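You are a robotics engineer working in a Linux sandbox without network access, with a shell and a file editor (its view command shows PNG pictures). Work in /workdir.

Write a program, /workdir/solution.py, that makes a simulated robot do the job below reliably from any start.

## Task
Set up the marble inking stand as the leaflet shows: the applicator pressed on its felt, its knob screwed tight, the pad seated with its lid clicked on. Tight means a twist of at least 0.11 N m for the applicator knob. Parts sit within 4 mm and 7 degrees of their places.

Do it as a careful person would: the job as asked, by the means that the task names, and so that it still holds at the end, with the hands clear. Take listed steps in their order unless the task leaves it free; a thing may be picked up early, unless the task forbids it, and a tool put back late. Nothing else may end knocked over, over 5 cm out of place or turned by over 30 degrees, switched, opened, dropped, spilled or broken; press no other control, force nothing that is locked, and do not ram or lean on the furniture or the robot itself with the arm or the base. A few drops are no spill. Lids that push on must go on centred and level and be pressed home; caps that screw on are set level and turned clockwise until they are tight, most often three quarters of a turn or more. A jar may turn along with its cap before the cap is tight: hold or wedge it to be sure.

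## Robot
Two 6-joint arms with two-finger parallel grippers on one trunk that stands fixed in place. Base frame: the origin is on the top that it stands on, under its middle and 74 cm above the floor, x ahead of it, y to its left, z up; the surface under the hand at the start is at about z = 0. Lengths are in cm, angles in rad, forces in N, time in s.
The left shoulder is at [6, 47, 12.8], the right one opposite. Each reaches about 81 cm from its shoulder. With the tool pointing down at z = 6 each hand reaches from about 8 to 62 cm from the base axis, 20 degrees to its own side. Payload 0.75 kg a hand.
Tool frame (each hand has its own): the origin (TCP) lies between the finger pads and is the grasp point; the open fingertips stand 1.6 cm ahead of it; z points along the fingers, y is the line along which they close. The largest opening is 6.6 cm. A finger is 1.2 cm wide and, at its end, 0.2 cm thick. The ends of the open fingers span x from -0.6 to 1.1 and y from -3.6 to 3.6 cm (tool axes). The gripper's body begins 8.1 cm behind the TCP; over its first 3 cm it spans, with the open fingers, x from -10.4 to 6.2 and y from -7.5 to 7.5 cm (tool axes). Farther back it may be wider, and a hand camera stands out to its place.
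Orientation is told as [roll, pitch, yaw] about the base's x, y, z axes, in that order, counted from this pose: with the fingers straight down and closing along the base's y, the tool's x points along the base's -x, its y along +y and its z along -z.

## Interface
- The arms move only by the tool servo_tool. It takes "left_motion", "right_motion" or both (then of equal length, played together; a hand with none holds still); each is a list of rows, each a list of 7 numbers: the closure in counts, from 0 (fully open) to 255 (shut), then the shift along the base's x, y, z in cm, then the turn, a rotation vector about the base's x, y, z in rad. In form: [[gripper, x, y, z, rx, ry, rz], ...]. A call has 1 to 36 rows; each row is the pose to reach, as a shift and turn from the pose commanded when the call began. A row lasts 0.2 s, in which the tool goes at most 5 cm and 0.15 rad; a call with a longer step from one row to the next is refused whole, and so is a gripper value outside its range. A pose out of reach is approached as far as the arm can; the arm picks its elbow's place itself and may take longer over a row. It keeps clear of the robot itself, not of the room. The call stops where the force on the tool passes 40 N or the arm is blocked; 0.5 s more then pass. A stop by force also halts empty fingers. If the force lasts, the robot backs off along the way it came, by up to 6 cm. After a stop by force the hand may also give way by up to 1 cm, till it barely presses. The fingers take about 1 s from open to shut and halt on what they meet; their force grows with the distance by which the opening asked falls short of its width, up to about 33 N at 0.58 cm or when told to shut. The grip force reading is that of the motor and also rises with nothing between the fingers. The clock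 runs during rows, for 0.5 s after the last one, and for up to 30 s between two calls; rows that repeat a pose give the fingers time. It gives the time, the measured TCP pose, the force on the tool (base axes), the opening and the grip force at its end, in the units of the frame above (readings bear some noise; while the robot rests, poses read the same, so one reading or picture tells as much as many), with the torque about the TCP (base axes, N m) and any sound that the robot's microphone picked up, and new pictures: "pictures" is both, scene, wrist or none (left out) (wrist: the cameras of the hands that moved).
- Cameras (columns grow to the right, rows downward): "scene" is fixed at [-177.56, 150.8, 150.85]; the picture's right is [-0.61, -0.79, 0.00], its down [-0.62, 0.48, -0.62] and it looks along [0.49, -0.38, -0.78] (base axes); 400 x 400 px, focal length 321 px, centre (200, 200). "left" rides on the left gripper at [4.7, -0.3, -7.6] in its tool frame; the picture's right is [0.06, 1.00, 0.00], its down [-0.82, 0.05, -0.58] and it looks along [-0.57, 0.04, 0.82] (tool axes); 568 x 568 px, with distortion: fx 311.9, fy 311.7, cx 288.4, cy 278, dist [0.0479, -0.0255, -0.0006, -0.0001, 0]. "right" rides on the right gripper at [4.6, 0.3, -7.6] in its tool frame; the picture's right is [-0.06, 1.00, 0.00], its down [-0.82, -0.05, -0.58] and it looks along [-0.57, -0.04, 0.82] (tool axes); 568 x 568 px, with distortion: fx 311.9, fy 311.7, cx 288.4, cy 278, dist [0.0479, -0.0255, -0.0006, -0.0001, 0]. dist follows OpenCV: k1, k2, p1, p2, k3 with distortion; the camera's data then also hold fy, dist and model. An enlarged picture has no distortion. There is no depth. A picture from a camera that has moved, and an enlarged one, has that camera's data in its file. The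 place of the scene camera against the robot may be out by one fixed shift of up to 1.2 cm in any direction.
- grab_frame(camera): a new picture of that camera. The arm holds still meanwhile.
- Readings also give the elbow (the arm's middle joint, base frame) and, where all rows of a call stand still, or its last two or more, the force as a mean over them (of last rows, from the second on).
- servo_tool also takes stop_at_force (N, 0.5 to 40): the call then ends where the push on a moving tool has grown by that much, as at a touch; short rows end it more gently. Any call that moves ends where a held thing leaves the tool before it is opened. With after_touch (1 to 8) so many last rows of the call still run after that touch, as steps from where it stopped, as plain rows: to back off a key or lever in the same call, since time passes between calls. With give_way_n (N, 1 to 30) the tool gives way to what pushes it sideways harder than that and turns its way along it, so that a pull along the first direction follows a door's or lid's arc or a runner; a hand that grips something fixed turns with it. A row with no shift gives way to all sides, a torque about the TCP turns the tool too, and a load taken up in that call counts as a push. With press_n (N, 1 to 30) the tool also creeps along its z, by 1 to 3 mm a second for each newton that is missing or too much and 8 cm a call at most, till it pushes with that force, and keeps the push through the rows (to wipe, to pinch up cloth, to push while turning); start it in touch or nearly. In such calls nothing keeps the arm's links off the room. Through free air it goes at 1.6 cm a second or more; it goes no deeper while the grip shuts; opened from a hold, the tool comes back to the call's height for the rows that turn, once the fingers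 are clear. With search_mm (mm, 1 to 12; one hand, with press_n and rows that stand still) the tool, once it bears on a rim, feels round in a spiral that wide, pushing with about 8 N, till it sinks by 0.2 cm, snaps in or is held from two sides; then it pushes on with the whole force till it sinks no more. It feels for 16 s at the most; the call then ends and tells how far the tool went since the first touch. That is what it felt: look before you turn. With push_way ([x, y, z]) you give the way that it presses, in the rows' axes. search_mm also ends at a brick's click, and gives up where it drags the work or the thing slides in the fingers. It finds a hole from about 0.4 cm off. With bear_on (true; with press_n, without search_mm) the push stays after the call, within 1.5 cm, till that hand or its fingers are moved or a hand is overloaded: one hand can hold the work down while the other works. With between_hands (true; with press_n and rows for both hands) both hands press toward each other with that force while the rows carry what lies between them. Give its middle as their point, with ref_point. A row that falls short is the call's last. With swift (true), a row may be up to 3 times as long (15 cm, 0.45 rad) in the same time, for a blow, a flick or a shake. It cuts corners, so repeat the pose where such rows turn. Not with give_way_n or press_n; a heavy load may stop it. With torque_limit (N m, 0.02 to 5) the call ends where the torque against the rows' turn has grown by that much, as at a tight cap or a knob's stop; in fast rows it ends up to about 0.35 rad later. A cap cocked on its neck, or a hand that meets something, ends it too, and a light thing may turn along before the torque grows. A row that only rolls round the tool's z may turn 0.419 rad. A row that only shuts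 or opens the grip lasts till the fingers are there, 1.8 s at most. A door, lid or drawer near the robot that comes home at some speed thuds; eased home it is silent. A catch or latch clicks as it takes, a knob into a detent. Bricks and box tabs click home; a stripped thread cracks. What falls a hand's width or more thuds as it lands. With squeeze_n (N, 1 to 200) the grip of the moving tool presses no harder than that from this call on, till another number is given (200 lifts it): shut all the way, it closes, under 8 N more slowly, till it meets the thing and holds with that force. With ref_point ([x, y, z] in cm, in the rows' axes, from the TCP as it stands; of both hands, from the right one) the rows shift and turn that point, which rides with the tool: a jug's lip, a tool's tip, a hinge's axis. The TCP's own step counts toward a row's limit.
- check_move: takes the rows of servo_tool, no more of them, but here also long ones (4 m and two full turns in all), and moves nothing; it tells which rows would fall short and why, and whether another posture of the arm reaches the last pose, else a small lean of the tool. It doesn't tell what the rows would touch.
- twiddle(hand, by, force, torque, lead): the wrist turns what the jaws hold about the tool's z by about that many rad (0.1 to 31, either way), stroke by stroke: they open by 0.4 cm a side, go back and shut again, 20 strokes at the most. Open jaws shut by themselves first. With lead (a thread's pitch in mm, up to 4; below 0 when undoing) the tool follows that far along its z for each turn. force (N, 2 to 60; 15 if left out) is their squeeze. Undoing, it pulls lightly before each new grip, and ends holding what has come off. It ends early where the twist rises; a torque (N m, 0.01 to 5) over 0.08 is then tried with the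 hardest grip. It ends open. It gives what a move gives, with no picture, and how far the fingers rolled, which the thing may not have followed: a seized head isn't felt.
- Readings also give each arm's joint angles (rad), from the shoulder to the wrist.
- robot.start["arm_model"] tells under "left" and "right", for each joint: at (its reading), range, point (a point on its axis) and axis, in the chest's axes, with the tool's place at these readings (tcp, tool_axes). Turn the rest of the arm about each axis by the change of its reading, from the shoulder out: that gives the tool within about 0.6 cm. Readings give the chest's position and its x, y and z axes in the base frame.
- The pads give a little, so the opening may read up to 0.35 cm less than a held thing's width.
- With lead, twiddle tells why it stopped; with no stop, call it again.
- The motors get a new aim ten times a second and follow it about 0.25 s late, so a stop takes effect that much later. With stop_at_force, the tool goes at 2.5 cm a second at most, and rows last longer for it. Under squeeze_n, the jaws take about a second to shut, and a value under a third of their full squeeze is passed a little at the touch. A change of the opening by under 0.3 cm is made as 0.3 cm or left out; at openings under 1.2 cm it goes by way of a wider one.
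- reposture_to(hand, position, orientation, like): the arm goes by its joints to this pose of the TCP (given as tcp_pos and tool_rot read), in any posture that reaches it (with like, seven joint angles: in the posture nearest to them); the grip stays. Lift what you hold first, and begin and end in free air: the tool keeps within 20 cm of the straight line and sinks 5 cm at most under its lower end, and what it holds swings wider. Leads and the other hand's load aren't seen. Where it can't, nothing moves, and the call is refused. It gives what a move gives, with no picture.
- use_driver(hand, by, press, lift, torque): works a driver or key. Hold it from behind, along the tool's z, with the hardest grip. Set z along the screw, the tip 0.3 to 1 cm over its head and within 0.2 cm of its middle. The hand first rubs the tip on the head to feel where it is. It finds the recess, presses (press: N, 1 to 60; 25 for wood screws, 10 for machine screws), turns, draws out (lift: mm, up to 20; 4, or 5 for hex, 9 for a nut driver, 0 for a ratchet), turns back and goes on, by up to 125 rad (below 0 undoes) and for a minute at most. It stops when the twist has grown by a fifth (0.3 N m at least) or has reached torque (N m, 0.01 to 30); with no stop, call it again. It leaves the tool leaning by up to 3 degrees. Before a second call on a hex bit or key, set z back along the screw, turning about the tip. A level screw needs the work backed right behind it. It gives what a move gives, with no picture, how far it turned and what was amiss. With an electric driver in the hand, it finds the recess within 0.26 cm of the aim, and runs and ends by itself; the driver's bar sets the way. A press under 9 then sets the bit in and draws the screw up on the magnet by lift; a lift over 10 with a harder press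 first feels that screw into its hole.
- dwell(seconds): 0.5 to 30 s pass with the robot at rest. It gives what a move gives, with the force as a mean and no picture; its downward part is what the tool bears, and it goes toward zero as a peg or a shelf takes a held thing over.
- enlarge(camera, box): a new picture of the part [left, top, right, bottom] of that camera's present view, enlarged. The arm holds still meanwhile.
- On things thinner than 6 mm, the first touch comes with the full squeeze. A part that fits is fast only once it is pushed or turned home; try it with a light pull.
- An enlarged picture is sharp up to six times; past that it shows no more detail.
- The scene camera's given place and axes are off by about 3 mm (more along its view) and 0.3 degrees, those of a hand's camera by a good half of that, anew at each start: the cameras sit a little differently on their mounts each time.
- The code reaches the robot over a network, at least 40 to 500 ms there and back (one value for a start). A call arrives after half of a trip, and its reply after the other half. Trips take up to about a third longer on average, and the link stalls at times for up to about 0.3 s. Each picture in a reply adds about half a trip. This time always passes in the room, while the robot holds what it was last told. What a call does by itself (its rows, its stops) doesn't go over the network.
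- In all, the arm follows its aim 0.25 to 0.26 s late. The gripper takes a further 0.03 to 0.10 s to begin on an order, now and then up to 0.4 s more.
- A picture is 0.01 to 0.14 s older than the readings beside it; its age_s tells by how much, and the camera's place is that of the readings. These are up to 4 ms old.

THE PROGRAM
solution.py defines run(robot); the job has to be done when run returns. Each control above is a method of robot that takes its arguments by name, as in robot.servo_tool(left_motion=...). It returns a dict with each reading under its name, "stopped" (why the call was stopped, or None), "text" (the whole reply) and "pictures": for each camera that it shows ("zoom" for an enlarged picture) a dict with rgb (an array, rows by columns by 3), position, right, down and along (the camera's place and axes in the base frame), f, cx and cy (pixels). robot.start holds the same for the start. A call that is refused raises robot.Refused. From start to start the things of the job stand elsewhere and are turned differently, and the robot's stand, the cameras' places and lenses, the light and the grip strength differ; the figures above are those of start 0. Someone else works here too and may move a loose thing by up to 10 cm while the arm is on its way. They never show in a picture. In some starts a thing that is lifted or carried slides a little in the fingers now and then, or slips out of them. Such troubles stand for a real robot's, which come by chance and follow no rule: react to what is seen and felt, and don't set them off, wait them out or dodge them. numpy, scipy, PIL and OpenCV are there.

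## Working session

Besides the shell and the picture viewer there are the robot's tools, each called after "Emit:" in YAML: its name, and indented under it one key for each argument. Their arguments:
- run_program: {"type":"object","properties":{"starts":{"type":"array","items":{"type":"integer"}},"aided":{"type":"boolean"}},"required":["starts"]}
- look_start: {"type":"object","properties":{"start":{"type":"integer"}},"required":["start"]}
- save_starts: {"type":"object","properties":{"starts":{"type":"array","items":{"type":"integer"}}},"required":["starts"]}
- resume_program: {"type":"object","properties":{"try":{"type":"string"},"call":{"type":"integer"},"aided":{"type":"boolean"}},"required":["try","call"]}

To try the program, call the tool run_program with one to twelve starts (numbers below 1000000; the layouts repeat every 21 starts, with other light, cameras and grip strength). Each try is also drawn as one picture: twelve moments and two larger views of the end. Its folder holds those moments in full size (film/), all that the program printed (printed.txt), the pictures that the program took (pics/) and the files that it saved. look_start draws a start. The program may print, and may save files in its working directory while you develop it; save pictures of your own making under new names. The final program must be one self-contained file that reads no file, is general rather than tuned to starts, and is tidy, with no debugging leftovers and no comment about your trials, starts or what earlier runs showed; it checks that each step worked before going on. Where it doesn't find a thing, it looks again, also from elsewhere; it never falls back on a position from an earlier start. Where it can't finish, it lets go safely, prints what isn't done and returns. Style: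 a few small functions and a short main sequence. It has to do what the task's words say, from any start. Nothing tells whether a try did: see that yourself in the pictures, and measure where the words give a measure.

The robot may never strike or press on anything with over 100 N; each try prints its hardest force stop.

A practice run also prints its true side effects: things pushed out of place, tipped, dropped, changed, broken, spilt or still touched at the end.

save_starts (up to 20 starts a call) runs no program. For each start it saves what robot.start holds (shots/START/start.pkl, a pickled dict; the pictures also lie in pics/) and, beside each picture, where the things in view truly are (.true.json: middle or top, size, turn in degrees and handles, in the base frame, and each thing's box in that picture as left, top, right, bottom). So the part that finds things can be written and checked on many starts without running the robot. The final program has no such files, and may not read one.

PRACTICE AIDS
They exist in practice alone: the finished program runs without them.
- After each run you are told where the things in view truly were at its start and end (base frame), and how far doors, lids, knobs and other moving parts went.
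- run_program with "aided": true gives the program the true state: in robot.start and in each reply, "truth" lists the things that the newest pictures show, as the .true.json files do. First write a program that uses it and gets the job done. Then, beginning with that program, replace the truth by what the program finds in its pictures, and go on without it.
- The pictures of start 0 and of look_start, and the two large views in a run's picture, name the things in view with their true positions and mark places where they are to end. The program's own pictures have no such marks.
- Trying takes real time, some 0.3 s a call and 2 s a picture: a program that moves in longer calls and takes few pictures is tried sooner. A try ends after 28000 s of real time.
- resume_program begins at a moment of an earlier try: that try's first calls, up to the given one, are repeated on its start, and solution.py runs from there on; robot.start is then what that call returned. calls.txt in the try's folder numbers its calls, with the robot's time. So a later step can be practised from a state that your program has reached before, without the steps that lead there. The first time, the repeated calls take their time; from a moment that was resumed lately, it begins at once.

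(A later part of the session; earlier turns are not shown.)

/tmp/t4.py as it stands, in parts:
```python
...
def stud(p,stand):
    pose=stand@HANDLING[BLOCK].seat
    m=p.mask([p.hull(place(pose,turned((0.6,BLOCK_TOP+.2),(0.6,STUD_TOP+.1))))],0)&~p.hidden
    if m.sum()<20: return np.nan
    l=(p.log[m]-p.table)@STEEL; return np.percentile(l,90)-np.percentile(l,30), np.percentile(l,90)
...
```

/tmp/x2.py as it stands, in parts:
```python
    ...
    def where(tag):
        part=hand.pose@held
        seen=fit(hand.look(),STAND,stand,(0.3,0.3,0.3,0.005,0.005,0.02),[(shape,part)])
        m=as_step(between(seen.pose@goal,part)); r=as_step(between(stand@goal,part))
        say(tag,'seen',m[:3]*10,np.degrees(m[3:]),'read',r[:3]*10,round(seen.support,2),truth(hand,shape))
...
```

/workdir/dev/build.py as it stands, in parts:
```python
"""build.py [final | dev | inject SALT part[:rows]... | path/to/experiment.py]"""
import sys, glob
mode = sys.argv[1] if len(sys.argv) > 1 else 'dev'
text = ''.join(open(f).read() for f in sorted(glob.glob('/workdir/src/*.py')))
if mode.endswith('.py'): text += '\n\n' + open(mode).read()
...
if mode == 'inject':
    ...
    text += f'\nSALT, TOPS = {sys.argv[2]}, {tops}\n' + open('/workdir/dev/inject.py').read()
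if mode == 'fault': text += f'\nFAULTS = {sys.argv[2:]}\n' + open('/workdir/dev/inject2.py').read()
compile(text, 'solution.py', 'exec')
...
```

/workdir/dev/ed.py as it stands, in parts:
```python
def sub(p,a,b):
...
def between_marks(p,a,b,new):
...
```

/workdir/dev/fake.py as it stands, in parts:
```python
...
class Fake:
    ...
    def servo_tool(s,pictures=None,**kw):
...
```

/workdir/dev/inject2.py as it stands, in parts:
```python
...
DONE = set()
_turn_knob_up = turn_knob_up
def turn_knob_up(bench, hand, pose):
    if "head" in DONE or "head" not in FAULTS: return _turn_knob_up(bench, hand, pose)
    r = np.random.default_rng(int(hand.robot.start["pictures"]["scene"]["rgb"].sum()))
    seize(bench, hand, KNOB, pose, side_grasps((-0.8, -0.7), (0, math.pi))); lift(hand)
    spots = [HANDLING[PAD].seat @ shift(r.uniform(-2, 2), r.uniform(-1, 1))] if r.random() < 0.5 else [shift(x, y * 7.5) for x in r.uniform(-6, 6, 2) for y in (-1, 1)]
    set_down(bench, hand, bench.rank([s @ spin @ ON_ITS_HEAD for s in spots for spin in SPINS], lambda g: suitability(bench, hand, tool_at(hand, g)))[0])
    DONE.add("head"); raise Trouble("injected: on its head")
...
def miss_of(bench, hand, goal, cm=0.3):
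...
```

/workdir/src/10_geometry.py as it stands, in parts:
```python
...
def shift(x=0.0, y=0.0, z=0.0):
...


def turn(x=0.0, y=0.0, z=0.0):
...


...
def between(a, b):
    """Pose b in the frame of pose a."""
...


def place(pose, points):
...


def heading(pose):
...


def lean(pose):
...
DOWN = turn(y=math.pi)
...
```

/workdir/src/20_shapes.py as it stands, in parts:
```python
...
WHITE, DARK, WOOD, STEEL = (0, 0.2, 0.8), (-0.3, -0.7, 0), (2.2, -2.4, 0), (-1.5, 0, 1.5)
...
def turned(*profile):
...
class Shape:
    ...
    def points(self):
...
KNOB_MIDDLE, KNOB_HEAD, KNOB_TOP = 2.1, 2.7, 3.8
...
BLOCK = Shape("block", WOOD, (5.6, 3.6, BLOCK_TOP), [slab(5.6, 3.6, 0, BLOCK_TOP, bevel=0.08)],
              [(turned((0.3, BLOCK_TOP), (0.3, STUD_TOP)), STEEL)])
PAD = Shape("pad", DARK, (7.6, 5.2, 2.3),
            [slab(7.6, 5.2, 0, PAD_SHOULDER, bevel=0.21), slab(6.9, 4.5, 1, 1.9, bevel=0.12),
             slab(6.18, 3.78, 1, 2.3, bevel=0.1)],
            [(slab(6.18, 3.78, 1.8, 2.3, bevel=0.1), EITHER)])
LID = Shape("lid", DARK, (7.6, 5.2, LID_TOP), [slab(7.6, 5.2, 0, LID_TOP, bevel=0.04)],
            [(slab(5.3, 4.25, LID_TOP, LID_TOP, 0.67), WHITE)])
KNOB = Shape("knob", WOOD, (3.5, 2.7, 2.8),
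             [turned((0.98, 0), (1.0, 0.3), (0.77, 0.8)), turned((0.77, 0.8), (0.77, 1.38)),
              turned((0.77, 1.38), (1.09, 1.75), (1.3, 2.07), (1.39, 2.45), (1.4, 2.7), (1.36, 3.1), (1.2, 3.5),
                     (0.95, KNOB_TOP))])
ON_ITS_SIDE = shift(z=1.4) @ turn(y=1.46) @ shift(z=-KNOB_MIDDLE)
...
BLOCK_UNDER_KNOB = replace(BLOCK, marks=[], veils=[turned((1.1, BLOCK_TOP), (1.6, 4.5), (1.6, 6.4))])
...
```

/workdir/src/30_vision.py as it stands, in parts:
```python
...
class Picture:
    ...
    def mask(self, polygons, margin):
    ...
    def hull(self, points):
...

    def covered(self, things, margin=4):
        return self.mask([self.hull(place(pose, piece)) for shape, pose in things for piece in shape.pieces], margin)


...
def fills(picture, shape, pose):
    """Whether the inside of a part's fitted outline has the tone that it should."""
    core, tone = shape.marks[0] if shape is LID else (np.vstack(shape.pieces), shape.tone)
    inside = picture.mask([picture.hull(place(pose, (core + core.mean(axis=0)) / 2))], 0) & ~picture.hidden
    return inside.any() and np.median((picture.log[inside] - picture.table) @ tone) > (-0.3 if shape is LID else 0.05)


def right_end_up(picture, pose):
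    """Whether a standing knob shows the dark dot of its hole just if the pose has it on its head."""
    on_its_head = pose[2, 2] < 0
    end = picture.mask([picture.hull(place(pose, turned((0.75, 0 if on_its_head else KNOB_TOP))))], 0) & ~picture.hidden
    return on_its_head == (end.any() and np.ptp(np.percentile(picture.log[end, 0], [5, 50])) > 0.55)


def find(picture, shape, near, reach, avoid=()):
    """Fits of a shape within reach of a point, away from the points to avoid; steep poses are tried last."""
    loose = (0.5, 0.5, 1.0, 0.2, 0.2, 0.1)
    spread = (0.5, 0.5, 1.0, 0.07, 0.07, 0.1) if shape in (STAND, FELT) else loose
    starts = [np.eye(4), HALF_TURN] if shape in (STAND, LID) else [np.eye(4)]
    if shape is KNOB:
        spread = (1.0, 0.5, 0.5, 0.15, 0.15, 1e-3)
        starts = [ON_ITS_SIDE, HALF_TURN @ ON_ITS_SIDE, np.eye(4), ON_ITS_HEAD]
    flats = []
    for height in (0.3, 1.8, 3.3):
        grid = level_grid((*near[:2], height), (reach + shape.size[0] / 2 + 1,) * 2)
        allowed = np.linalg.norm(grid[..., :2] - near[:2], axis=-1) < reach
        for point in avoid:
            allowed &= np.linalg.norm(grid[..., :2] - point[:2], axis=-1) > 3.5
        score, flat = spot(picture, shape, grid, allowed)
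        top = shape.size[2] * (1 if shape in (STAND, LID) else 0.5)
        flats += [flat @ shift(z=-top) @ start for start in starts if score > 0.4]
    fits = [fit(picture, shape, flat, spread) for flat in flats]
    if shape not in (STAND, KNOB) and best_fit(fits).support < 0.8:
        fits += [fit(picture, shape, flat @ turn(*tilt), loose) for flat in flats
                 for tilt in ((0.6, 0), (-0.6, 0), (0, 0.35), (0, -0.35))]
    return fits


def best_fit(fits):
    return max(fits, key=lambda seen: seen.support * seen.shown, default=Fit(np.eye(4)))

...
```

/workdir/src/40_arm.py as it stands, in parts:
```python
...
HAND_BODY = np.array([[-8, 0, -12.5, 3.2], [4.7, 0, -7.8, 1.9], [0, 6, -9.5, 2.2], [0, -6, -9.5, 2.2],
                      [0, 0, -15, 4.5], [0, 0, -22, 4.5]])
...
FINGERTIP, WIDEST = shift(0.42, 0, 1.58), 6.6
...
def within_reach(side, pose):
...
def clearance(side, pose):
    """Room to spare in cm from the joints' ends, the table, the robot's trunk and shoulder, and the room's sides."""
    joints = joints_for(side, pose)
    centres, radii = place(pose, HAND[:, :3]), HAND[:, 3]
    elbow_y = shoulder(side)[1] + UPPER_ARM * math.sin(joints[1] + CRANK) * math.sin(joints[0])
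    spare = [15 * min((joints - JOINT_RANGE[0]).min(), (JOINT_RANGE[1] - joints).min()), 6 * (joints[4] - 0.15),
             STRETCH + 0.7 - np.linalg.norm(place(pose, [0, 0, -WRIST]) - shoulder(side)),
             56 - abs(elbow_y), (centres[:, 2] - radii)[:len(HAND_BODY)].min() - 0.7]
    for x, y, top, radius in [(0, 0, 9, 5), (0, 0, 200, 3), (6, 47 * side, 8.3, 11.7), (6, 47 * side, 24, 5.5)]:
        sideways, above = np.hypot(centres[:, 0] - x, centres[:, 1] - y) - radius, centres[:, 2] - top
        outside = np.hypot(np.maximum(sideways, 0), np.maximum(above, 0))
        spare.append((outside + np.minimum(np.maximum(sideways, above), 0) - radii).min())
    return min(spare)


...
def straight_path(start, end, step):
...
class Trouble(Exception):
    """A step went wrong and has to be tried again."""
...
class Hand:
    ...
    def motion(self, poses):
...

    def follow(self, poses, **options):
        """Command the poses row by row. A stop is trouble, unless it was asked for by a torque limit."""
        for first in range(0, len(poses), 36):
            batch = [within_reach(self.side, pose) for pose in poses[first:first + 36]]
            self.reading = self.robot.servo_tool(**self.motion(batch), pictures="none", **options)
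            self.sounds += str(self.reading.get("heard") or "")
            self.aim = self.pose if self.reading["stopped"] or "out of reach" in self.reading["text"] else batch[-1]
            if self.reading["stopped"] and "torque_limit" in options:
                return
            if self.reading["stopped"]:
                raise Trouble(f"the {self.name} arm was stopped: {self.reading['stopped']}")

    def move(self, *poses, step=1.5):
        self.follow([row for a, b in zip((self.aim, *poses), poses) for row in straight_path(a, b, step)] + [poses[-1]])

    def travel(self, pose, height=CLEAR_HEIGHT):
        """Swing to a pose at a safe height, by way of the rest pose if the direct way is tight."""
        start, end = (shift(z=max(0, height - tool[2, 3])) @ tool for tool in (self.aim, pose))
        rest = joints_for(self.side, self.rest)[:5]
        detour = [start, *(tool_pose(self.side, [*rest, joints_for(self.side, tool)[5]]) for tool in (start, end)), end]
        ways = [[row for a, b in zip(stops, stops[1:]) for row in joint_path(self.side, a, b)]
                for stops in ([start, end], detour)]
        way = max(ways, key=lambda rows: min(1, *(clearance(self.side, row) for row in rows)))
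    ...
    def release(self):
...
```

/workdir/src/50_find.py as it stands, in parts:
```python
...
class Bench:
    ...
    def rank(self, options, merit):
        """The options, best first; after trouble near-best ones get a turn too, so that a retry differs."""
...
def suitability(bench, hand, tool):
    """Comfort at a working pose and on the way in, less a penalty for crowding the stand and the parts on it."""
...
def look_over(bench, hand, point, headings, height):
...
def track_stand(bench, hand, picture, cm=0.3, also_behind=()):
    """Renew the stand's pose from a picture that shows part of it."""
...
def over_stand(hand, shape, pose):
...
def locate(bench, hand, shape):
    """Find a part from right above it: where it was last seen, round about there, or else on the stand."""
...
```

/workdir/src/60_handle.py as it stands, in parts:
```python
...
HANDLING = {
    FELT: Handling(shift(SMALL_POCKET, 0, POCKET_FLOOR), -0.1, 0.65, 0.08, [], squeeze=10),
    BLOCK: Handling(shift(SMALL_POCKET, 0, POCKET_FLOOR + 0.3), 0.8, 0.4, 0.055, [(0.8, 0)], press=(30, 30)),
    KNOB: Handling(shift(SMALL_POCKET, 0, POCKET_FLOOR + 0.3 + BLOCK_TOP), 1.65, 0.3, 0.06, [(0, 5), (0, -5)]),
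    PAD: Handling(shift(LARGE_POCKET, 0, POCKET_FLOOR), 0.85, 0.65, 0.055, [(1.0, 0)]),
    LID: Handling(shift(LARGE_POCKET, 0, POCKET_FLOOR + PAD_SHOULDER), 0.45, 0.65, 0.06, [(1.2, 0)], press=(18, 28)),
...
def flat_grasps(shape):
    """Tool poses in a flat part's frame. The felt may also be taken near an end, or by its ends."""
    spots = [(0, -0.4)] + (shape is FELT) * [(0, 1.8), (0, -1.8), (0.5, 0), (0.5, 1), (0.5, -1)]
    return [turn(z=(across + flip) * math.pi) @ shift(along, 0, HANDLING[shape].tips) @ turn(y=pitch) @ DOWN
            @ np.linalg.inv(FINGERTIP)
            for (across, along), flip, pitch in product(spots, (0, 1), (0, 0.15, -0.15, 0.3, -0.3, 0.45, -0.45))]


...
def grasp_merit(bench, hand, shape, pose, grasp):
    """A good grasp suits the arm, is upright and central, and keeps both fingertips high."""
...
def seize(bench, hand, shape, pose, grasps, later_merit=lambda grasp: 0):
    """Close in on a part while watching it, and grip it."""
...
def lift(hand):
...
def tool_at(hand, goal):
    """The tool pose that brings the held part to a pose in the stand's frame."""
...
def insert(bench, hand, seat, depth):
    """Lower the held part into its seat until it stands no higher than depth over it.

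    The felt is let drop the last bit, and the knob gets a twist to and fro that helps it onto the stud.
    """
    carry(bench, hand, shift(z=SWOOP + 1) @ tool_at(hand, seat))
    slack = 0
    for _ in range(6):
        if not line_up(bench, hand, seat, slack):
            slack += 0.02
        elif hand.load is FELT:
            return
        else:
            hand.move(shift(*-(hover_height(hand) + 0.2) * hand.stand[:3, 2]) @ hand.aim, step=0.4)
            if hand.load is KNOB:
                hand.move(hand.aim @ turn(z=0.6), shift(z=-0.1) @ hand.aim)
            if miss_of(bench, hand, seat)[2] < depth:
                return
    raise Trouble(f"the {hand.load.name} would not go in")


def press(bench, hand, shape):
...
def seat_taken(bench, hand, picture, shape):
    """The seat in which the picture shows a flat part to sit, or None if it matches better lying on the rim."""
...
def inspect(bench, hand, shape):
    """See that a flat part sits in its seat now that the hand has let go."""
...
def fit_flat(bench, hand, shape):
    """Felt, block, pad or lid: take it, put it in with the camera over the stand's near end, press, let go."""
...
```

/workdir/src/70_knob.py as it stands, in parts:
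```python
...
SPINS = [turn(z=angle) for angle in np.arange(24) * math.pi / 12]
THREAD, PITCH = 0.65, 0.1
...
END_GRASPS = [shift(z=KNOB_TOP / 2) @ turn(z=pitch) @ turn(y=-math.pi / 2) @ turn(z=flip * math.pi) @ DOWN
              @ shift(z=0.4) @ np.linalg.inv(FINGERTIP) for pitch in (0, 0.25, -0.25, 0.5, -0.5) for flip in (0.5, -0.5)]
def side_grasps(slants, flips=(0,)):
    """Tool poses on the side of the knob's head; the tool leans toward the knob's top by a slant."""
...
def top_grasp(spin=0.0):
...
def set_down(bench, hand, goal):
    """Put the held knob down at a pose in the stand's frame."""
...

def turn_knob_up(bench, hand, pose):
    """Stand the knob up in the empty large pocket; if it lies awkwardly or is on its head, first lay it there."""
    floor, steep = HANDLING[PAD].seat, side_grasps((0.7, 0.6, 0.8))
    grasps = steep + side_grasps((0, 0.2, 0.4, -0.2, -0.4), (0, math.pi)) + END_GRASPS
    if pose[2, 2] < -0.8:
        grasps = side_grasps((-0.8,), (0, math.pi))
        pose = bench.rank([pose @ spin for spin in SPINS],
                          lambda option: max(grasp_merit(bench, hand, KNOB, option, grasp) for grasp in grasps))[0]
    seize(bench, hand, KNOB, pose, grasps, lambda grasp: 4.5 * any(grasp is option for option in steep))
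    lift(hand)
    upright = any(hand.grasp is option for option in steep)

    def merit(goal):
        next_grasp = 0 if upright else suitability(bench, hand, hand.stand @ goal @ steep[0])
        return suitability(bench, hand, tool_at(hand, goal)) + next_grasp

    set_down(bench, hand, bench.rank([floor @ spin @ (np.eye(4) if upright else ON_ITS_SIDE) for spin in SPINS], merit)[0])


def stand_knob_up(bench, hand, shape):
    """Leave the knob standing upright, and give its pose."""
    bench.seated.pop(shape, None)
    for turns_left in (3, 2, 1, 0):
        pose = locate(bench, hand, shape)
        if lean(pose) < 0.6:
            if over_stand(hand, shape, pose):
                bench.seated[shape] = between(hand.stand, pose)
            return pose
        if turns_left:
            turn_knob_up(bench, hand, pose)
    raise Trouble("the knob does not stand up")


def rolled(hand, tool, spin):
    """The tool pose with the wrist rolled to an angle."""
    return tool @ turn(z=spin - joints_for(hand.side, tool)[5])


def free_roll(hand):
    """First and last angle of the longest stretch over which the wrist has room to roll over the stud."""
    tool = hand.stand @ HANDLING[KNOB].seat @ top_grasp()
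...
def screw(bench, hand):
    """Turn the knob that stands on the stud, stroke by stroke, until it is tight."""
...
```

View /tmp/m.png

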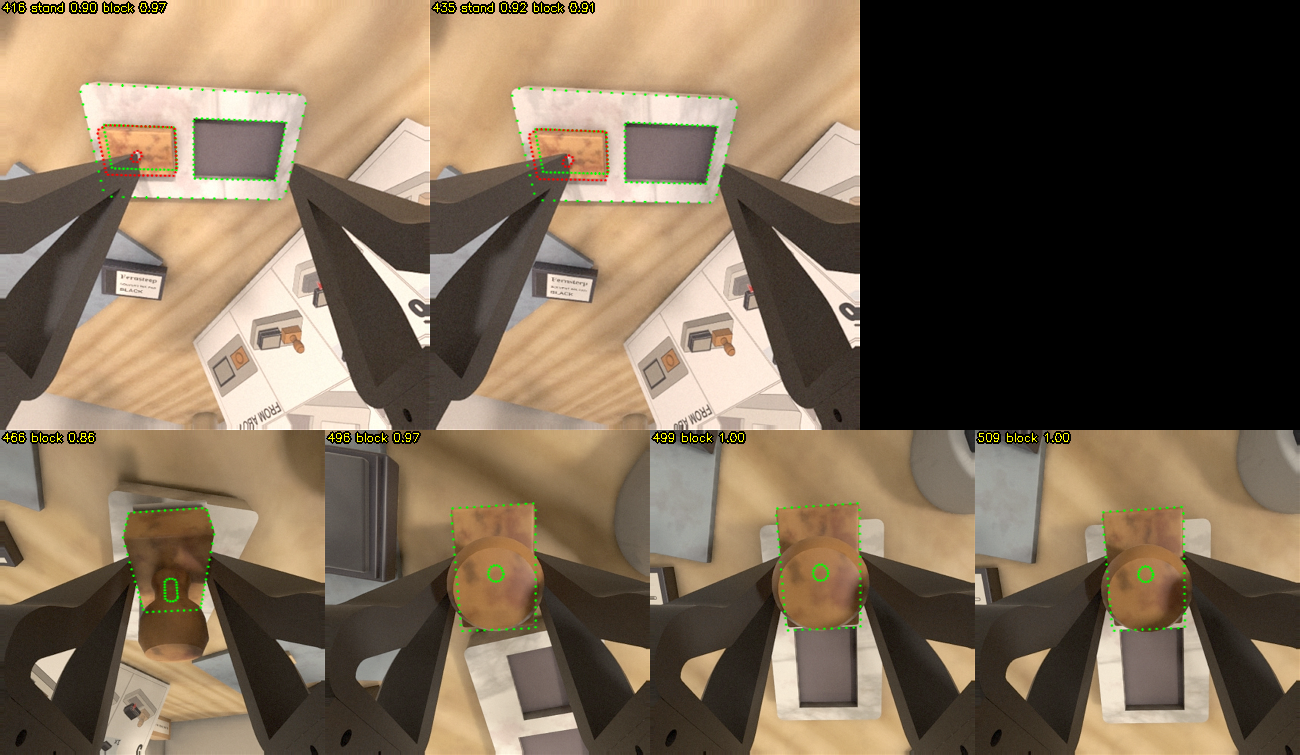

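```bash
cd /workdir; cat > /tmp/e.py <<'E'
import sys; sys.path.insert(0,'dev')
from ed import *
# vision
sub('30','''                 for tilt in ((0.6, 0), (-0.6, 0), (0, 0.35), (0, -0.35))]
    return fits
''','''                 for tilt in ((0.6, 0), (-0.6, 0), (0, 0.35), (0, -0.35))]
    for seen in fits:
        if shape is KNOB and lean(seen.pose) < 0.6:
            seen.support -= 0.1    # the head of a lying knob looks much like a standing knob
    return fits
''')
sub('30','''    def covered(self, things''','''    def inside(self, points):
        """Log colours, less the table's, of the pixels in view within the outline of some points."""
        return self.log[self.mask([self.hull(points)], 0) & ~self.hidden] - self.table

    def covered(self, things''')
sub('30','''    inside = picture.mask([picture.hull(place(pose, (core + core.mean(axis=0)) / 2))], 0) & ~picture.hidden
    return inside.any() and np.median((picture.log[inside] - picture.table) @ tone) > (-0.3 if shape is LID else 0.05)
''','''    colours = picture.inside(place(pose, (core + core.mean(axis=0)) / 2))
    return colours.size and np.median(colours @ tone) > (-0.3 if shape is LID else 0.05)
''')
sub('30','''    end = picture.mask([picture.hull(place(pose, turned((0.75, 0 if on_its_head else KNOB_TOP))))], 0) & ~picture.hidden
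    return on_its_head == (end.any() and np.ptp(np.percentile(picture.log[end, 0], [5, 50])) > 0.55)
''','''    colours = picture.inside(place(pose, turned((0.75, 0 if on_its_head else KNOB_TOP))))
    return colours.size and on_its_head == (np.ptp(np.percentile(colours[:, 0], [5, 50])) > 0.55)
''')
# arm
sub('40','''             56 - abs(elbow_y), (centres[:, 2] - radii)[:len(HAND_BODY)].min() - 0.7]''','''             56 - abs(elbow_y), 58 - (abs(centres[:, 1]) + radii).max(), (centres[:, 2] - radii)[:len(HAND_BODY)].min() - 0.7]''')
between_marks('40','    def follow(self','    def move(self','''    def follow(self, poses, **options):
        """Command the poses row by row. A stop is trouble, unless it was asked for by a torque limit."""
        if min(clearance(self.side, pose) for pose in poses) < min(-1.5, clearance(self.side, self.aim)) - 1:
            raise Trouble(f"the {self.name} arm has no room there")
        for first in range(0, len(poses), 36):
            goal = self.command(poses[first:first + 36], **options)
            if self.reading["stopped"] and "torque_limit" in options:
                return
            if self.reading["stopped"]:
                raise Trouble(f"the {self.name} arm was stopped: {self.reading['stopped']}")
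            if len(straight_path(self.aim, goal, 2.5)) > 1:
                self.command(straight_path(self.aim, self.rest, 1.5)[:3])
                raise Trouble(f"the {self.name} arm fell short")

    def command(self, poses, **options):
        rows = [within_reach(self.side, pose) for pose in poses]
        self.reading = self.robot.servo_tool(**self.motion(rows), pictures="none", **options)
        self.sounds += str(self.reading.get("heard") or "")
        self.aim = self.pose if self.reading["stopped"] or "out of reach" in self.reading["text"] else rows[-1]
        return rows[-1]

''')
# handling
sub('60','''    return [turn(z=(across + flip) * math.pi) @ shift(along, 0, HANDLING[shape].tips) @ turn(y=pitch) @ DOWN
            @ np.linalg.inv(FINGERTIP)
            for (across, along), flip, pitch in product(spots, (0, 1), (0, 0.15, -0.15, 0.3, -0.3, 0.45, -0.45))]''',
'''    pitches = (-0.15, -0.3, -0.45) if shape.veils else (0, 0.15, -0.15, 0.3, -0.3, 0.45, -0.45)
    return [turn(z=(across + flip) * math.pi) @ shift(along, 0, HANDLING[shape].tips) @ turn(y=pitch) @ DOWN
            @ np.linalg.inv(FINGERTIP) for (across, along), flip, pitch in product(spots, (0, 1), pitches)]''')
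sub('60','''    """Tool poses in a flat part's frame. The felt may also be taken near an end, or by its ends."""''',
'''    """Tool poses in a flat part's frame.

    The felt may also be taken near an end, or by its ends; a block under its knob so that the camera sees past that.
    """''')
sub('60','''            if miss_of(bench, hand, seat)[2] < depth:
                return
''','''            if miss_of(bench, hand, seat)[2] < depth:
                return
            if hand.load is KNOB:
                break
''')
sub('60','''    The felt is let drop the last bit, and the knob gets a twist to and fro that helps it onto the stud.
''','''    The felt is let drop the last bit. The knob gets a twist to and fro that helps it onto the stud, and only one
    go, since it may bring the block up with it.
''')
# knob
between_marks('70','def turn_knob_up','def rolled','''def turn_knob_up(bench, hand, pose):
    """Stand the knob up in the empty large pocket; if it lies awkwardly or is on its head, first lay it there."""
    floor, steep = HANDLING[PAD].seat, side_grasps((0.7, 0.6, 0.8))

    def is_steep(grasp):
        return any(grasp is option for option in steep)

    def goals(grasp):
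        return [floor @ spin @ (np.eye(4) if is_steep(grasp) else ON_ITS_SIDE) for spin in SPINS]

    def goal_merit(goal, grasp):
        next_grasp = 0 if is_steep(grasp) else suitability(bench, hand, hand.stand @ goal @ steep[0])
        return suitability(bench, hand, hand.stand @ goal @ grasp) + next_grasp

    if pose[2, 2] < -0.8:
        grasps = side_grasps((-0.6, -0.8), (0, math.pi))
        grasp = bench.rank(grasps, lambda option: max(goal_merit(goal, option) for goal in goals(option))
                           + max(grasp_merit(bench, hand, KNOB, pose @ spin, option) for spin in SPINS))[0]
        spin = bench.rank(SPINS, lambda option: grasp_merit(bench, hand, KNOB, pose @ option, grasp))[0]
        seize(bench, hand, KNOB, pose @ spin, [grasp])
    else:
        grasps = steep + side_grasps((0, 0.2, 0.4, -0.2, -0.4), (0, math.pi)) + END_GRASPS
        seize(bench, hand, KNOB, pose, grasps, lambda grasp: 4.5 * is_steep(grasp))
    lift(hand)
    set_down(bench, hand, bench.rank(goals(hand.grasp), lambda goal: goal_merit(goal, hand.grasp))[0])


def stand_knob_up(bench, hand, shape):
    """Leave the knob standing upright, and give its pose."""
    bench.seated.pop(shape, None)
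    for turns_left in (3, 2, 1, 0):
        pose = locate(bench, hand, shape)
        if lean(pose) < 0.6:
            if over_stand(hand, shape, pose):
                bench.seated[shape] = between(hand.stand, pose)
            return pose
        if turns_left:
            turn_knob_up(bench, hand, pose)
    raise Trouble("the knob does not stand up")


''')
E
python3 /tmp/e.py; cat dev/ed.py; sed -n '/^def screw/,$p' src/70_knob.py
```

```text
def sub(p,a,b):
    import glob
    p=glob.glob(f'/workdir/src/{p}*')[0] if p[0].isdigit() else '/workdir/'+p
    s=open(p).read(); assert s.count(a)==1,(p,a,s.count(a)); open(p,'w').write(s.replace(a,b))
def between_marks(p,a,b,new):
    import glob
    p=glob.glob(f'/workdir/src/{p}*')[0] if p[0].isdigit() else '/workdir/'+p
    s=open(p).read(); i=s.index(a); j=s.index(b,i+1) if b else len(s); open(p,'w').write(s[:i]+new+s[j:])
def screw(bench, hand):
    """Turn the knob that stands on the stud, stroke by stroke, until it is tight."""
    seat, (first, last) = HANDLING[KNOB].seat, free_roll(hand)
    frictions, height = [ROLL_FRICTION], between(seat, bench.seated[KNOB])[2, 3]
    while height > -3 * PITCH:
        pose, stroke = shift(z=max(0, height)) @ seat, max(last - 0.6 - first, (last - first) / 2)
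        if hand.holds:
            stroke = min(stroke, 2)
        else:
            hand.travel(shift(z=SWOOP) @ rolled(hand, hand.stand @ pose @ top_grasp(), first), 0)
            if len(frictions) == 1:
                track_stand(bench, hand, hand.look(), 0.8)
            del bench.seated[KNOB]
            regrip(hand, pose, first)
        bench.seated[KNOB] = pose
        hand.follow([shift(z=-0.04 * angle) @ hand.aim @ turn(z=angle)
                     for angle in np.linspace(0, stroke, math.ceil(stroke / 0.14) + 1)[1:]], torque_limit=0.1)
        friction = np.median(frictions)
        if (hand.reading["stopped"] or hand.twist - friction > 0.08) and tighten(hand, friction):
            return
        frictions.append(hand.twist)
        height -= PITCH * stroke / (2 * math.pi)
        hand.grip(KNOB.size[1] + 1.7)
    raise Trouble("the knob does not get tight")


def on_stud(bench):
    return KNOB in bench.seated and np.linalg.norm(between(HANDLING[KNOB].seat, bench.seated[KNOB])[:3, 3]) < 1.2


def fit_knob(bench, hand, shape):
    """Set the upright knob on the block's stud and screw it tight."""
    seat = HANDLING[shape].seat
    if bench.troubles and seat_taken(bench, hand, bench.view, BLOCK) is None:
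        fit_flat(bench, hand, BLOCK_UNDER_KNOB)
    if not on_stud(bench):
        pose = stand_knob_up(bench, hand, shape)
    if not on_stud(bench):
        bench.seated.pop(shape, None)
        upright = hand.stand @ shift(*between(hand.stand, pose)[:3, 3])
        seize(bench, hand, shape, upright, [top_grasp(k * math.pi / 4) for k in range(8)])
        lift(hand)
        start = between(hand.stand, rolled(hand, tool_at(hand, seat), free_roll(hand)[0]) @ hand.held)
        insert(bench, hand, seat @ shift(z=THREAD) @ turn(z=heading(start)), 0.16)
        hand.load, bench.known[shape], bench.seated[shape] = None, hand.stand @ seat, seat @ shift(z=THREAD)
    screw(bench, hand)
    hand.release()
    bench.seated[shape] = seat
    inspect(bench, hand, BLOCK)
```

```bash
cd /workdir; cat > /tmp/e.py <<'E'
import sys; sys.path.insert(0,'dev')
from ed import *
sub('70','''            del bench.seated[KNOB]
''','')
between_marks('70','def on_stud',None,'''def stud_is_bare(bench, hand):
    """Whether the steel stud shows on the seated block."""
    seat = HANDLING[KNOB].seat
    picture = look_over(bench, hand, (hand.stand @ seat)[:3, 3], np.arange(8) * math.pi / 4, 14)
    track_stand(bench, hand, picture)
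    colours = picture.inside(place(hand.stand @ seat, turned((0.6, 0.2), (0.6, 1.05))))
    return not colours.size or np.percentile(colours @ STEEL, 90) > 0.2


def put_knob_on(bench, hand):
    """Set the upright knob on the stud, with the wrist rolled back for the first stroke."""
    seat, pose = HANDLING[KNOB].seat, stand_knob_up(bench, hand, KNOB)
    bench.seated.pop(KNOB, None)
    upright = hand.stand @ shift(*between(hand.stand, pose)[:3, 3])
    seize(bench, hand, KNOB, upright, [top_grasp(k * math.pi / 4) for k in range(8)])
    lift(hand)
    start = between(hand.stand, rolled(hand, tool_at(hand, seat), free_roll(hand)[0]) @ hand.held)
    insert(bench, hand, seat @ shift(z=THREAD) @ turn(z=heading(start)), 0.16)
    hand.load = None


def fit_knob(bench, hand, shape):
    """Put the knob on the block and screw it tight; after trouble, first see what still sits where."""
    seat = HANDLING[shape].seat
    if bench.troubles and seat_taken(bench, hand, bench.view, BLOCK) is None:
        fit_flat(bench, hand, BLOCK_UNDER_KNOB)
    if not bench.troubles or stud_is_bare(bench, hand):
        put_knob_on(bench, hand)
    if shape not in bench.seated or not np.allclose(bench.seated[shape][:2], seat[:2]):
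        bench.seated[shape] = seat @ shift(z=THREAD)
    bench.known[shape] = hand.stand @ seat
    screw(bench, hand)
    hand.release()
    bench.seated[shape] = seat
    inspect(bench, hand, BLOCK)
''')
sub('dev/inject2.py','''    seize(bench, hand, KNOB, pose, side_grasps((-0.8, -0.7), (0, math.pi))); lift(hand)
    spots =''','''    if max(grasp_merit(bench, hand, KNOB, pose, g) for g in side_grasps((-0.8, -0.7), (0, math.pi))) < 0: DONE.add("head"); return _turn_knob_up(bench, hand, pose)
    seize(bench, hand, KNOB, pose, side_grasps((-0.8, -0.7), (0, math.pi))); lift(hand)
    spots =''')
E
python3 /tmp/e.py; cat dev/fake.py | head -70; time python3 dev/fake.py 2>&1 | tail -25 | cut -c1-200
```

```text
"""Offline planning test: perfect arm and vision. fake.py [layouts | rN for N random ones]"""
import sys; sys.path.insert(0,'/workdir/dev')
import glob, pickle, json, traceback, collections
for _f in sorted(glob.glob('/workdir/src/*.py')): exec(compile(open(_f).read(), _f, 'exec'))
np.set_printoptions(precision=1,suppress=True,linewidth=200)
NAMES={'white blending felt':FELT,'applicator block':BLOCK,'applicator knob':KNOB,'small solvent pad':PAD,'solvent pad lid':LID,'marble inking stand':STAND}
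def layout(s):
    try: return pickle.load(open(f'/tmp/lay{s}.pkl','rb'))
    except FileNotFoundError: pass
    T={}
    run=f'009_start{s}' if s<10 and s!=2 else f'010_start{s}'
    for e in pickle.load(open(f'/workdir/runs/{run}/log.pkl','rb')):
        for t in e.get('truth',[]): T[t['name']]=t
    pickle.dump(T,open(f'/tmp/lay{s}.pkl','wb')); return T
def truth_pose(t,flip=0):
    T=shift(*t['centre'])@turn(z=math.radians(t['yaw'])+flip*math.pi)
    if 'knob' in t['name']: T=T@turn(y=math.radians(t['tilt']))
    return T@shift(z=-t['size'][2]/2)
class Refused(Exception): pass
class Fake:
    Refused=Refused
    def __init__(s,W,start):
        s.W,s.start=W,start; s.r={k:v for k,v in start.items() if k!='pictures'}; s.r.update(stopped=None,text='')
        s.cmd={}; s.H={}; s.held={}; s.calls=0; s.rows=0; s.worst=collections.defaultdict(lambda:9); s.gaps=collections.defaultdict(lambda:9); s.turned=0; s.notes=[]; s.strokes=0
        for n in ('left','right'):
            T=shift(*start[n+'_tcp_pos']); T[:3,:3]=Rotation.from_euler('xyz',start[n+'_tool_rot']).as_matrix(); s.cmd[n]=T@DOWN
    def check_move(s,**kw): return {'text':'every row is in reach'}
    def servo_tool(s,pictures=None,**kw):
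        n='left' if 'left_motion' in kw else 'right'; side=1 if n=='left' else -1; T0=prev=s.cmd[n]; s.calls+=1
        st=[f.name for f in traceback.extract_stack()]; by=next(x for x in st[::-1] if x not in('servo_tool','follow','move','travel','swoop','grip','pinch','release','carry','ease_off','<listcomp>'))
        who=getattr(s,'step','')+':'+by+('/travel' if 'travel' in st else '/carry' if 'carry' in st else '')
        if 'carry' in st and n in s.held: s.H[s.step]=s.H.get(s.step,[])+[place(T0@s.held[n][1],s.held[n][0].points)[:,2].min()+r[3] for r in kw[n+'_motion']]
        for row in kw[n+'_motion']:
            T=T0.copy(); T[:3,3]+=row[1:4]; T[:3,:3]=Rotation.from_rotvec(row[4:]).as_matrix()@T0[:3,:3]; s.rows+=1
            d=as_step(between(prev,T))
            if np.linalg.norm(d[:3])>5 or np.linalg.norm(d[3:])>(0.15 if np.linalg.norm(d[3:5])>1e-3 else 0.419): raise Refused(f'step {d} in {who}')
            if abs(joints_for(side,T)-joints_for(side,prev)).max()>0.6: s.notes.append('jump in '+who)
            s.worst[who]=min(s.worst[who],clearance(side,T)); prev=T
            if s.leaf is not None:
                B=place(T,HAND_BODY[:,:3]); c,nr=s.leaf; u=(B[:,:2]-c)@[-nr[1],nr[0]]
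                g=np.hypot(np.maximum(abs(u)-21,0),np.maximum(((c-B[:,:2])@nr-9.65+0.5*B[:,2])*0.89,0)); g=np.hypot(g,np.maximum(B[:,2]-26.5,0))-HAND_BODY[:,3]
                s.gaps[who+'>leaf']=min(s.gaps[who+'>leaf'],g.min()-2.3)
            for sh,P in s.W.items():
                if sh is not s.held.get(n,(None,))[0] and sh.name!=getattr(s,'step','') and sh is not FELT and T[2,3]<18:
                    s.gaps[who+'>'+sh.name]=min(s.gaps[who+'>'+sh.name],gap_to(sh,P,T))
        s.cmd[n]=T; r=dict(s.r); c=row[0]; w=WIDEST*(1-c/255); r['stopped']=None; r['heard']='snap' if 'press_n' in kw and s.step=='lid' else None
        if c==255:
            if n not in s.held:
                sh=min((x for x in s.W if x is not STAND and x.name==s.step),key=lambda x:np.linalg.norm(middle(x,s.W[x])-place(T@FINGERTIP,[0,0,0])))
                s.held[n]=(sh,between(T,s.W[sh])); s.notes.append(f'{sh.name[0]}{n[0].upper()}{round(math.degrees(lean(T@DOWN)))}')
            sh,rel=s.held[n]; s.W[sh]=T@rel; w=width_of(sh,np.linalg.inv(rel))
        elif n in s.held:
            sh,rel=s.held.pop(n)
            if sh is FELT: s.W[sh]=s.W[STAND]@HANDLING[FELT].seat
            if sh is KNOB and np.linalg.norm(between(s.W[STAND]@HANDLING[KNOB].seat,s.W[sh])[:2,3])<1: s.notes.pop() if s.strokes>1 else 0
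        tw=0
        if 'torque_limit' in kw: s.turned+=as_step(between(T0,T))[5]%(2*math.pi); s.strokes+=1
        if s.turned>6.5*2*math.pi: tw=0.25
        r[n+'_tcp_pos']=T[:3,3].tolist(); r[n+'_tool_rot']=Rotation.from_matrix((T@DOWN)[:3,:3]).as_euler('xyz').tolist()
        r[n+'_gripper_width']=w; r[n+'_wrist_force']=[0,0,kw.get('press_n',2.4)]; r[n+'_moment']=-tw*T[:3,2]; s.r=r
        return r
class Pic: pass
def _look(h): p=Pic(); p.tool=h.pose; return p
Hand.look=_look; Hand.calibrate=lambda h:setattr(h,'table',0)
def _fit(p,sh,guess,*a,**k):
    P=ROBOT.W[sh]
    if sh is KNOB and lean(P)>0.6: 
        ax=P[:3,2]; y=np.cross(UP,ax); y/=np.linalg.norm(y); P=P.copy(); P[:3,0]=np.cross(y,ax); P[:3,1]=y
    elif sh is KNOB: P=P@turn(z=as_step(between(P,guess))[5]) if lean(guess)<0.6 else P
    elif sh is not STAND and P[:3,0]@guess[:3,0]<0: P=P@HALF_TURN
Traceback (most recent call last):
  File "/workdir/dev/fake.py", line 93, in <module>
    run(ROBOT); print=builtins.print
    ~~~^^^^^^^
  File "/workdir/src/80_job.py", line 60, in run
    while undone and persist(robot, bench, *undone[0][:2]):
                     ~~~~~~~^^^^^^^^^^^^^^^^^^^^^^^^^^^^^^
  File "/workdir/dev/fake.py", line 77, in persist
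    def persist(robot,bench,shape,step): robot.step=shape.name; return _persist(robot,bench,shape,step)
                                                                       ~~~~~~~~^^^^^^^^^^^^^^^^^^^^^^^^
  File "/workdir/src/80_job.py", line 50, in persist
    step(bench, hand, shape)
    ~~~~^^^^^^^^^^^^^^^^^^^^
  File "/workdir/src/70_knob.py", line 67, in stand_knob_up
    pose = locate(bench, hand, shape)
  File "/workdir/src/50_find.py", line 127, in locate
    seen = best_fit([seen] + [found for found in fits if plausible(hand, picture, shape, found.pose)])
                                                         ~~~~~~~~~^^^^^^^^^^^^^^^^^^^^^^^^^^^^^^^^^^
  File "/workdir/src/50_find.py", line 110, in plausible
    if shape is KNOB and abs(pose[2, 2]) > 0.8 and not right_end_up(picture, pose):
                                                       ~~~~~~~~~~~~^^^^^^^^^^^^^^^
  File "/workdir/src/30_vision.py", line 212, in right_end_up
    colours = picture.inside(place(pose, turned((0.75, 0 if on_its_head else KNOB_TOP))))
              ^^^^^^^^^^^^^^
AttributeError: 'Pic' object has no attribute 'inside'
real	0m1.597s
user	0m1.760s
sys	0m0.024s
```

```bash
cd /workdir; sed -n '70,120p' dev/fake.py; sed -i "s/'servo_tool','follow',/'servo_tool','follow','command',/; s/^Hand.look=_look;/right_end_up=lambda *a:True; stud_is_bare=lambda *a:True\nHand.look=_look;/" dev/fake.py; time python3 dev/fake.py 2>&1 | tail -25 | cut -c1-200
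```

```text
    elif sh is not STAND and P[:3,0]@guess[:3,0]<0: P=P@HALF_TURN
    return Fit(P,1,1)
def _held_fit(p,sh,guess,*a,**k):
    return Fit(guess,1,1) if any(h[0] is sh for h in ROBOT.held.values()) else _fit(p,sh,guess)
fit=refit=_held_fit; find=lambda p,sh,*a:[_fit(p,sh,ROBOT.W[sh])]; fills=lambda *a:True
_survey=survey; spot=lambda p,sh,*a:(1,shift(*middle(sh,ROBOT.W[sh])[:2],1.7)@turn(z=heading(ROBOT.W[sh])))
_persist=persist
def persist(robot,bench,shape,step): robot.step=shape.name; return _persist(robot,bench,shape,step)
def random_layout(k):
    r=np.random.default_rng(k); s=k%20; W={NAMES[n]:truth_pose(t,r.integers(2)) for n,t in layout(s).items() if n in NAMES}
    W[STAND]=shift(r.uniform(16.5,24),r.uniform(-4.5,4.5))@turn(z=r.uniform(0,6.3))
    for sh in W:
        if sh is not STAND:
            m=middle(sh,W[sh]); W[sh]=shift(*m[:2])@shift(*r.uniform(-1.5,1.5,2))@turn(z=r.uniform(0,6.3))@shift(*-m[:2])@W[sh]
    return s,W
if __name__=='__main__':
    a=sys.argv[1:]; V='v' in a; a=[x for x in a if x!='v']
    jobs=[('r',k) for k in range(*map(int,a[0][1:].split('-')))] if a and a[0][0]=='r' else [('l',int(x)) for x in a or range(20)]
    for kind,k in jobs:
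        s,W=random_layout(k) if kind=='r' else (k,{NAMES[n]:truth_pose(t) for n,t in layout(k).items() if n in NAMES})
        ROBOT=Fake(W,pickle.load(open(f'/workdir/shots/{s}/start.pkl','rb'))); msgs=[]
        t=layout(s)['inking leaflet']; c=np.array(t['centre'][:2]); y=math.radians(t['yaw']); nr=np.array([-math.sin(y),math.cos(y)]); ROBOT.leaf=(c,nr*np.sign(nr@c))
        import builtins; print=lambda *x:msgs.append(' '.join(map(str,x)))
        run(ROBOT); print=builtins.print
        print(k,ROBOT.calls,ROBOT.rows,'st',ROBOT.strokes,' '.join(dict.fromkeys(ROBOT.notes)),'H',' '.join(f'{np.mean(v):.0f}/{max(v):.0f}' for v in ROBOT.H.values()),{w:round(float(v),1) for w,v in ROBOT.worst.items() if v<0.3},{w:round(float(v),1) for w,v in ROBOT.gaps.items() if v<-0.3},[m[:110] for m in msgs if 'set up' not in m][:3],flush=True)
0 195 2460 st 9 fL0 kL14 kL28 bL9 kR0 pR0 lR0 H 5/7 6/14 5/7 4/7 6/11 {} {} []
1 174 2137 st 9 fL0 kL36 bL0 kL0 pR0 lR0 H 5/7 6/11 5/7 5/7 5/8 {} {} []
2 195 2430 st 9 fL0 kL0 kL28 bL0 kR0 pR9 lR0 H 5/7 6/14 5/7 5/7 5/8 {} {} []
3 191 2323 st 9 fL0 kL23 kL28 bL0 kL0 pR0 lR0 H 5/7 6/14 5/7 5/7 5/8 {} {} []
4 192 2329 st 9 fL0 kL32 kL28 bL0 kR0 pR0 lR0 H 5/7 6/14 5/7 5/7 5/8 {} {} []
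5 179 2227 st 9 fL0 kL34 bL0 kR0 pR0 lR0 H 5/7 6/13 4/7 5/7 6/8 {} {} []
6 195 2413 st 9 fL0 kL14 kL28 bL0 kL0 pR17 lR9 H 5/7 6/14 5/7 6/11 5/8 {} {} []
7 188 2226 st 13 fL0 kL34 bL0 kR0 pR0 lR9 H 5/7 6/11 5/7 5/7 5/8 {} {} []
8 195 2387 st 9 fL0 kL14 kL28 bL0 kL0 pR0 lR0 H 5/7 6/14 5/7 5/7 5/8 {} {} []
9 208 2573 st 13 fR0 kR11 kR28 bR0 kL0 pL0 lL9 H 5/7 6/14 5/7 5/7 5/8 {} {} []
10 195 2405 st 9 fL0 kL23 kL28 bL9 kL0 pR0 lR0 H 5/7 6/13 4/7 5/7 5/8 {} {} []
11 178 2224 st 9 fL0 kL34 bL0 kR0 pR0 lR9 H 5/7 6/11 5/7 5/7 6/8 {} {} []
12 174 2159 st 9 fL0 kL36 bL0 kR0 pR0 lR0 H 5/7 6/11 5/7 5/7 5/8 {} {} []
13 175 2146 st 9 fL0 kL34 bL0 kL0 pR9 lR0 H 5/7 6/11 5/7 4/7 6/8 {} {} []
14 178 2210 st 9 fL0 kL34 bL0 kR0 pR0 lR0 H 5/7 6/11 5/7 4/7 5/11 {} {} []
15 196 2489 st 9 fL0 kL11 kL28 bL0 kR0 pR0 lR0 H 5/7 6/14 4/7 7/11 7/11 {} {} []
16 179 2296 st 9 fL0 kL36 bL0 kR0 pR9 lR0 H 6/7 6/11 5/7 7/11 6/11 {} {} []
17 192 2347 st 9 fL0 kL0 kL28 bL0 pR0 lR0 H 5/7 6/14 5/7 5/7 5/8 {} {} []
18 196 2403 st 9 fL0 kL14 kL28 bL0 kR0 pR0 lR0 H 5/7 5/14 4/7 5/7 5/8 {} {} []
19 175 2120 st 9 fL0 kL34 bL0 kL0 pR0 lR0 H 5/7 6/11 5/7 5/7 5/8 {} {} []
real	1m1.229s
user	1m1.318s
sys	0m0.084s
```

```bash
cd /workdir; python3 dev/build.py fault head jam
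```

```text
(no output)
```

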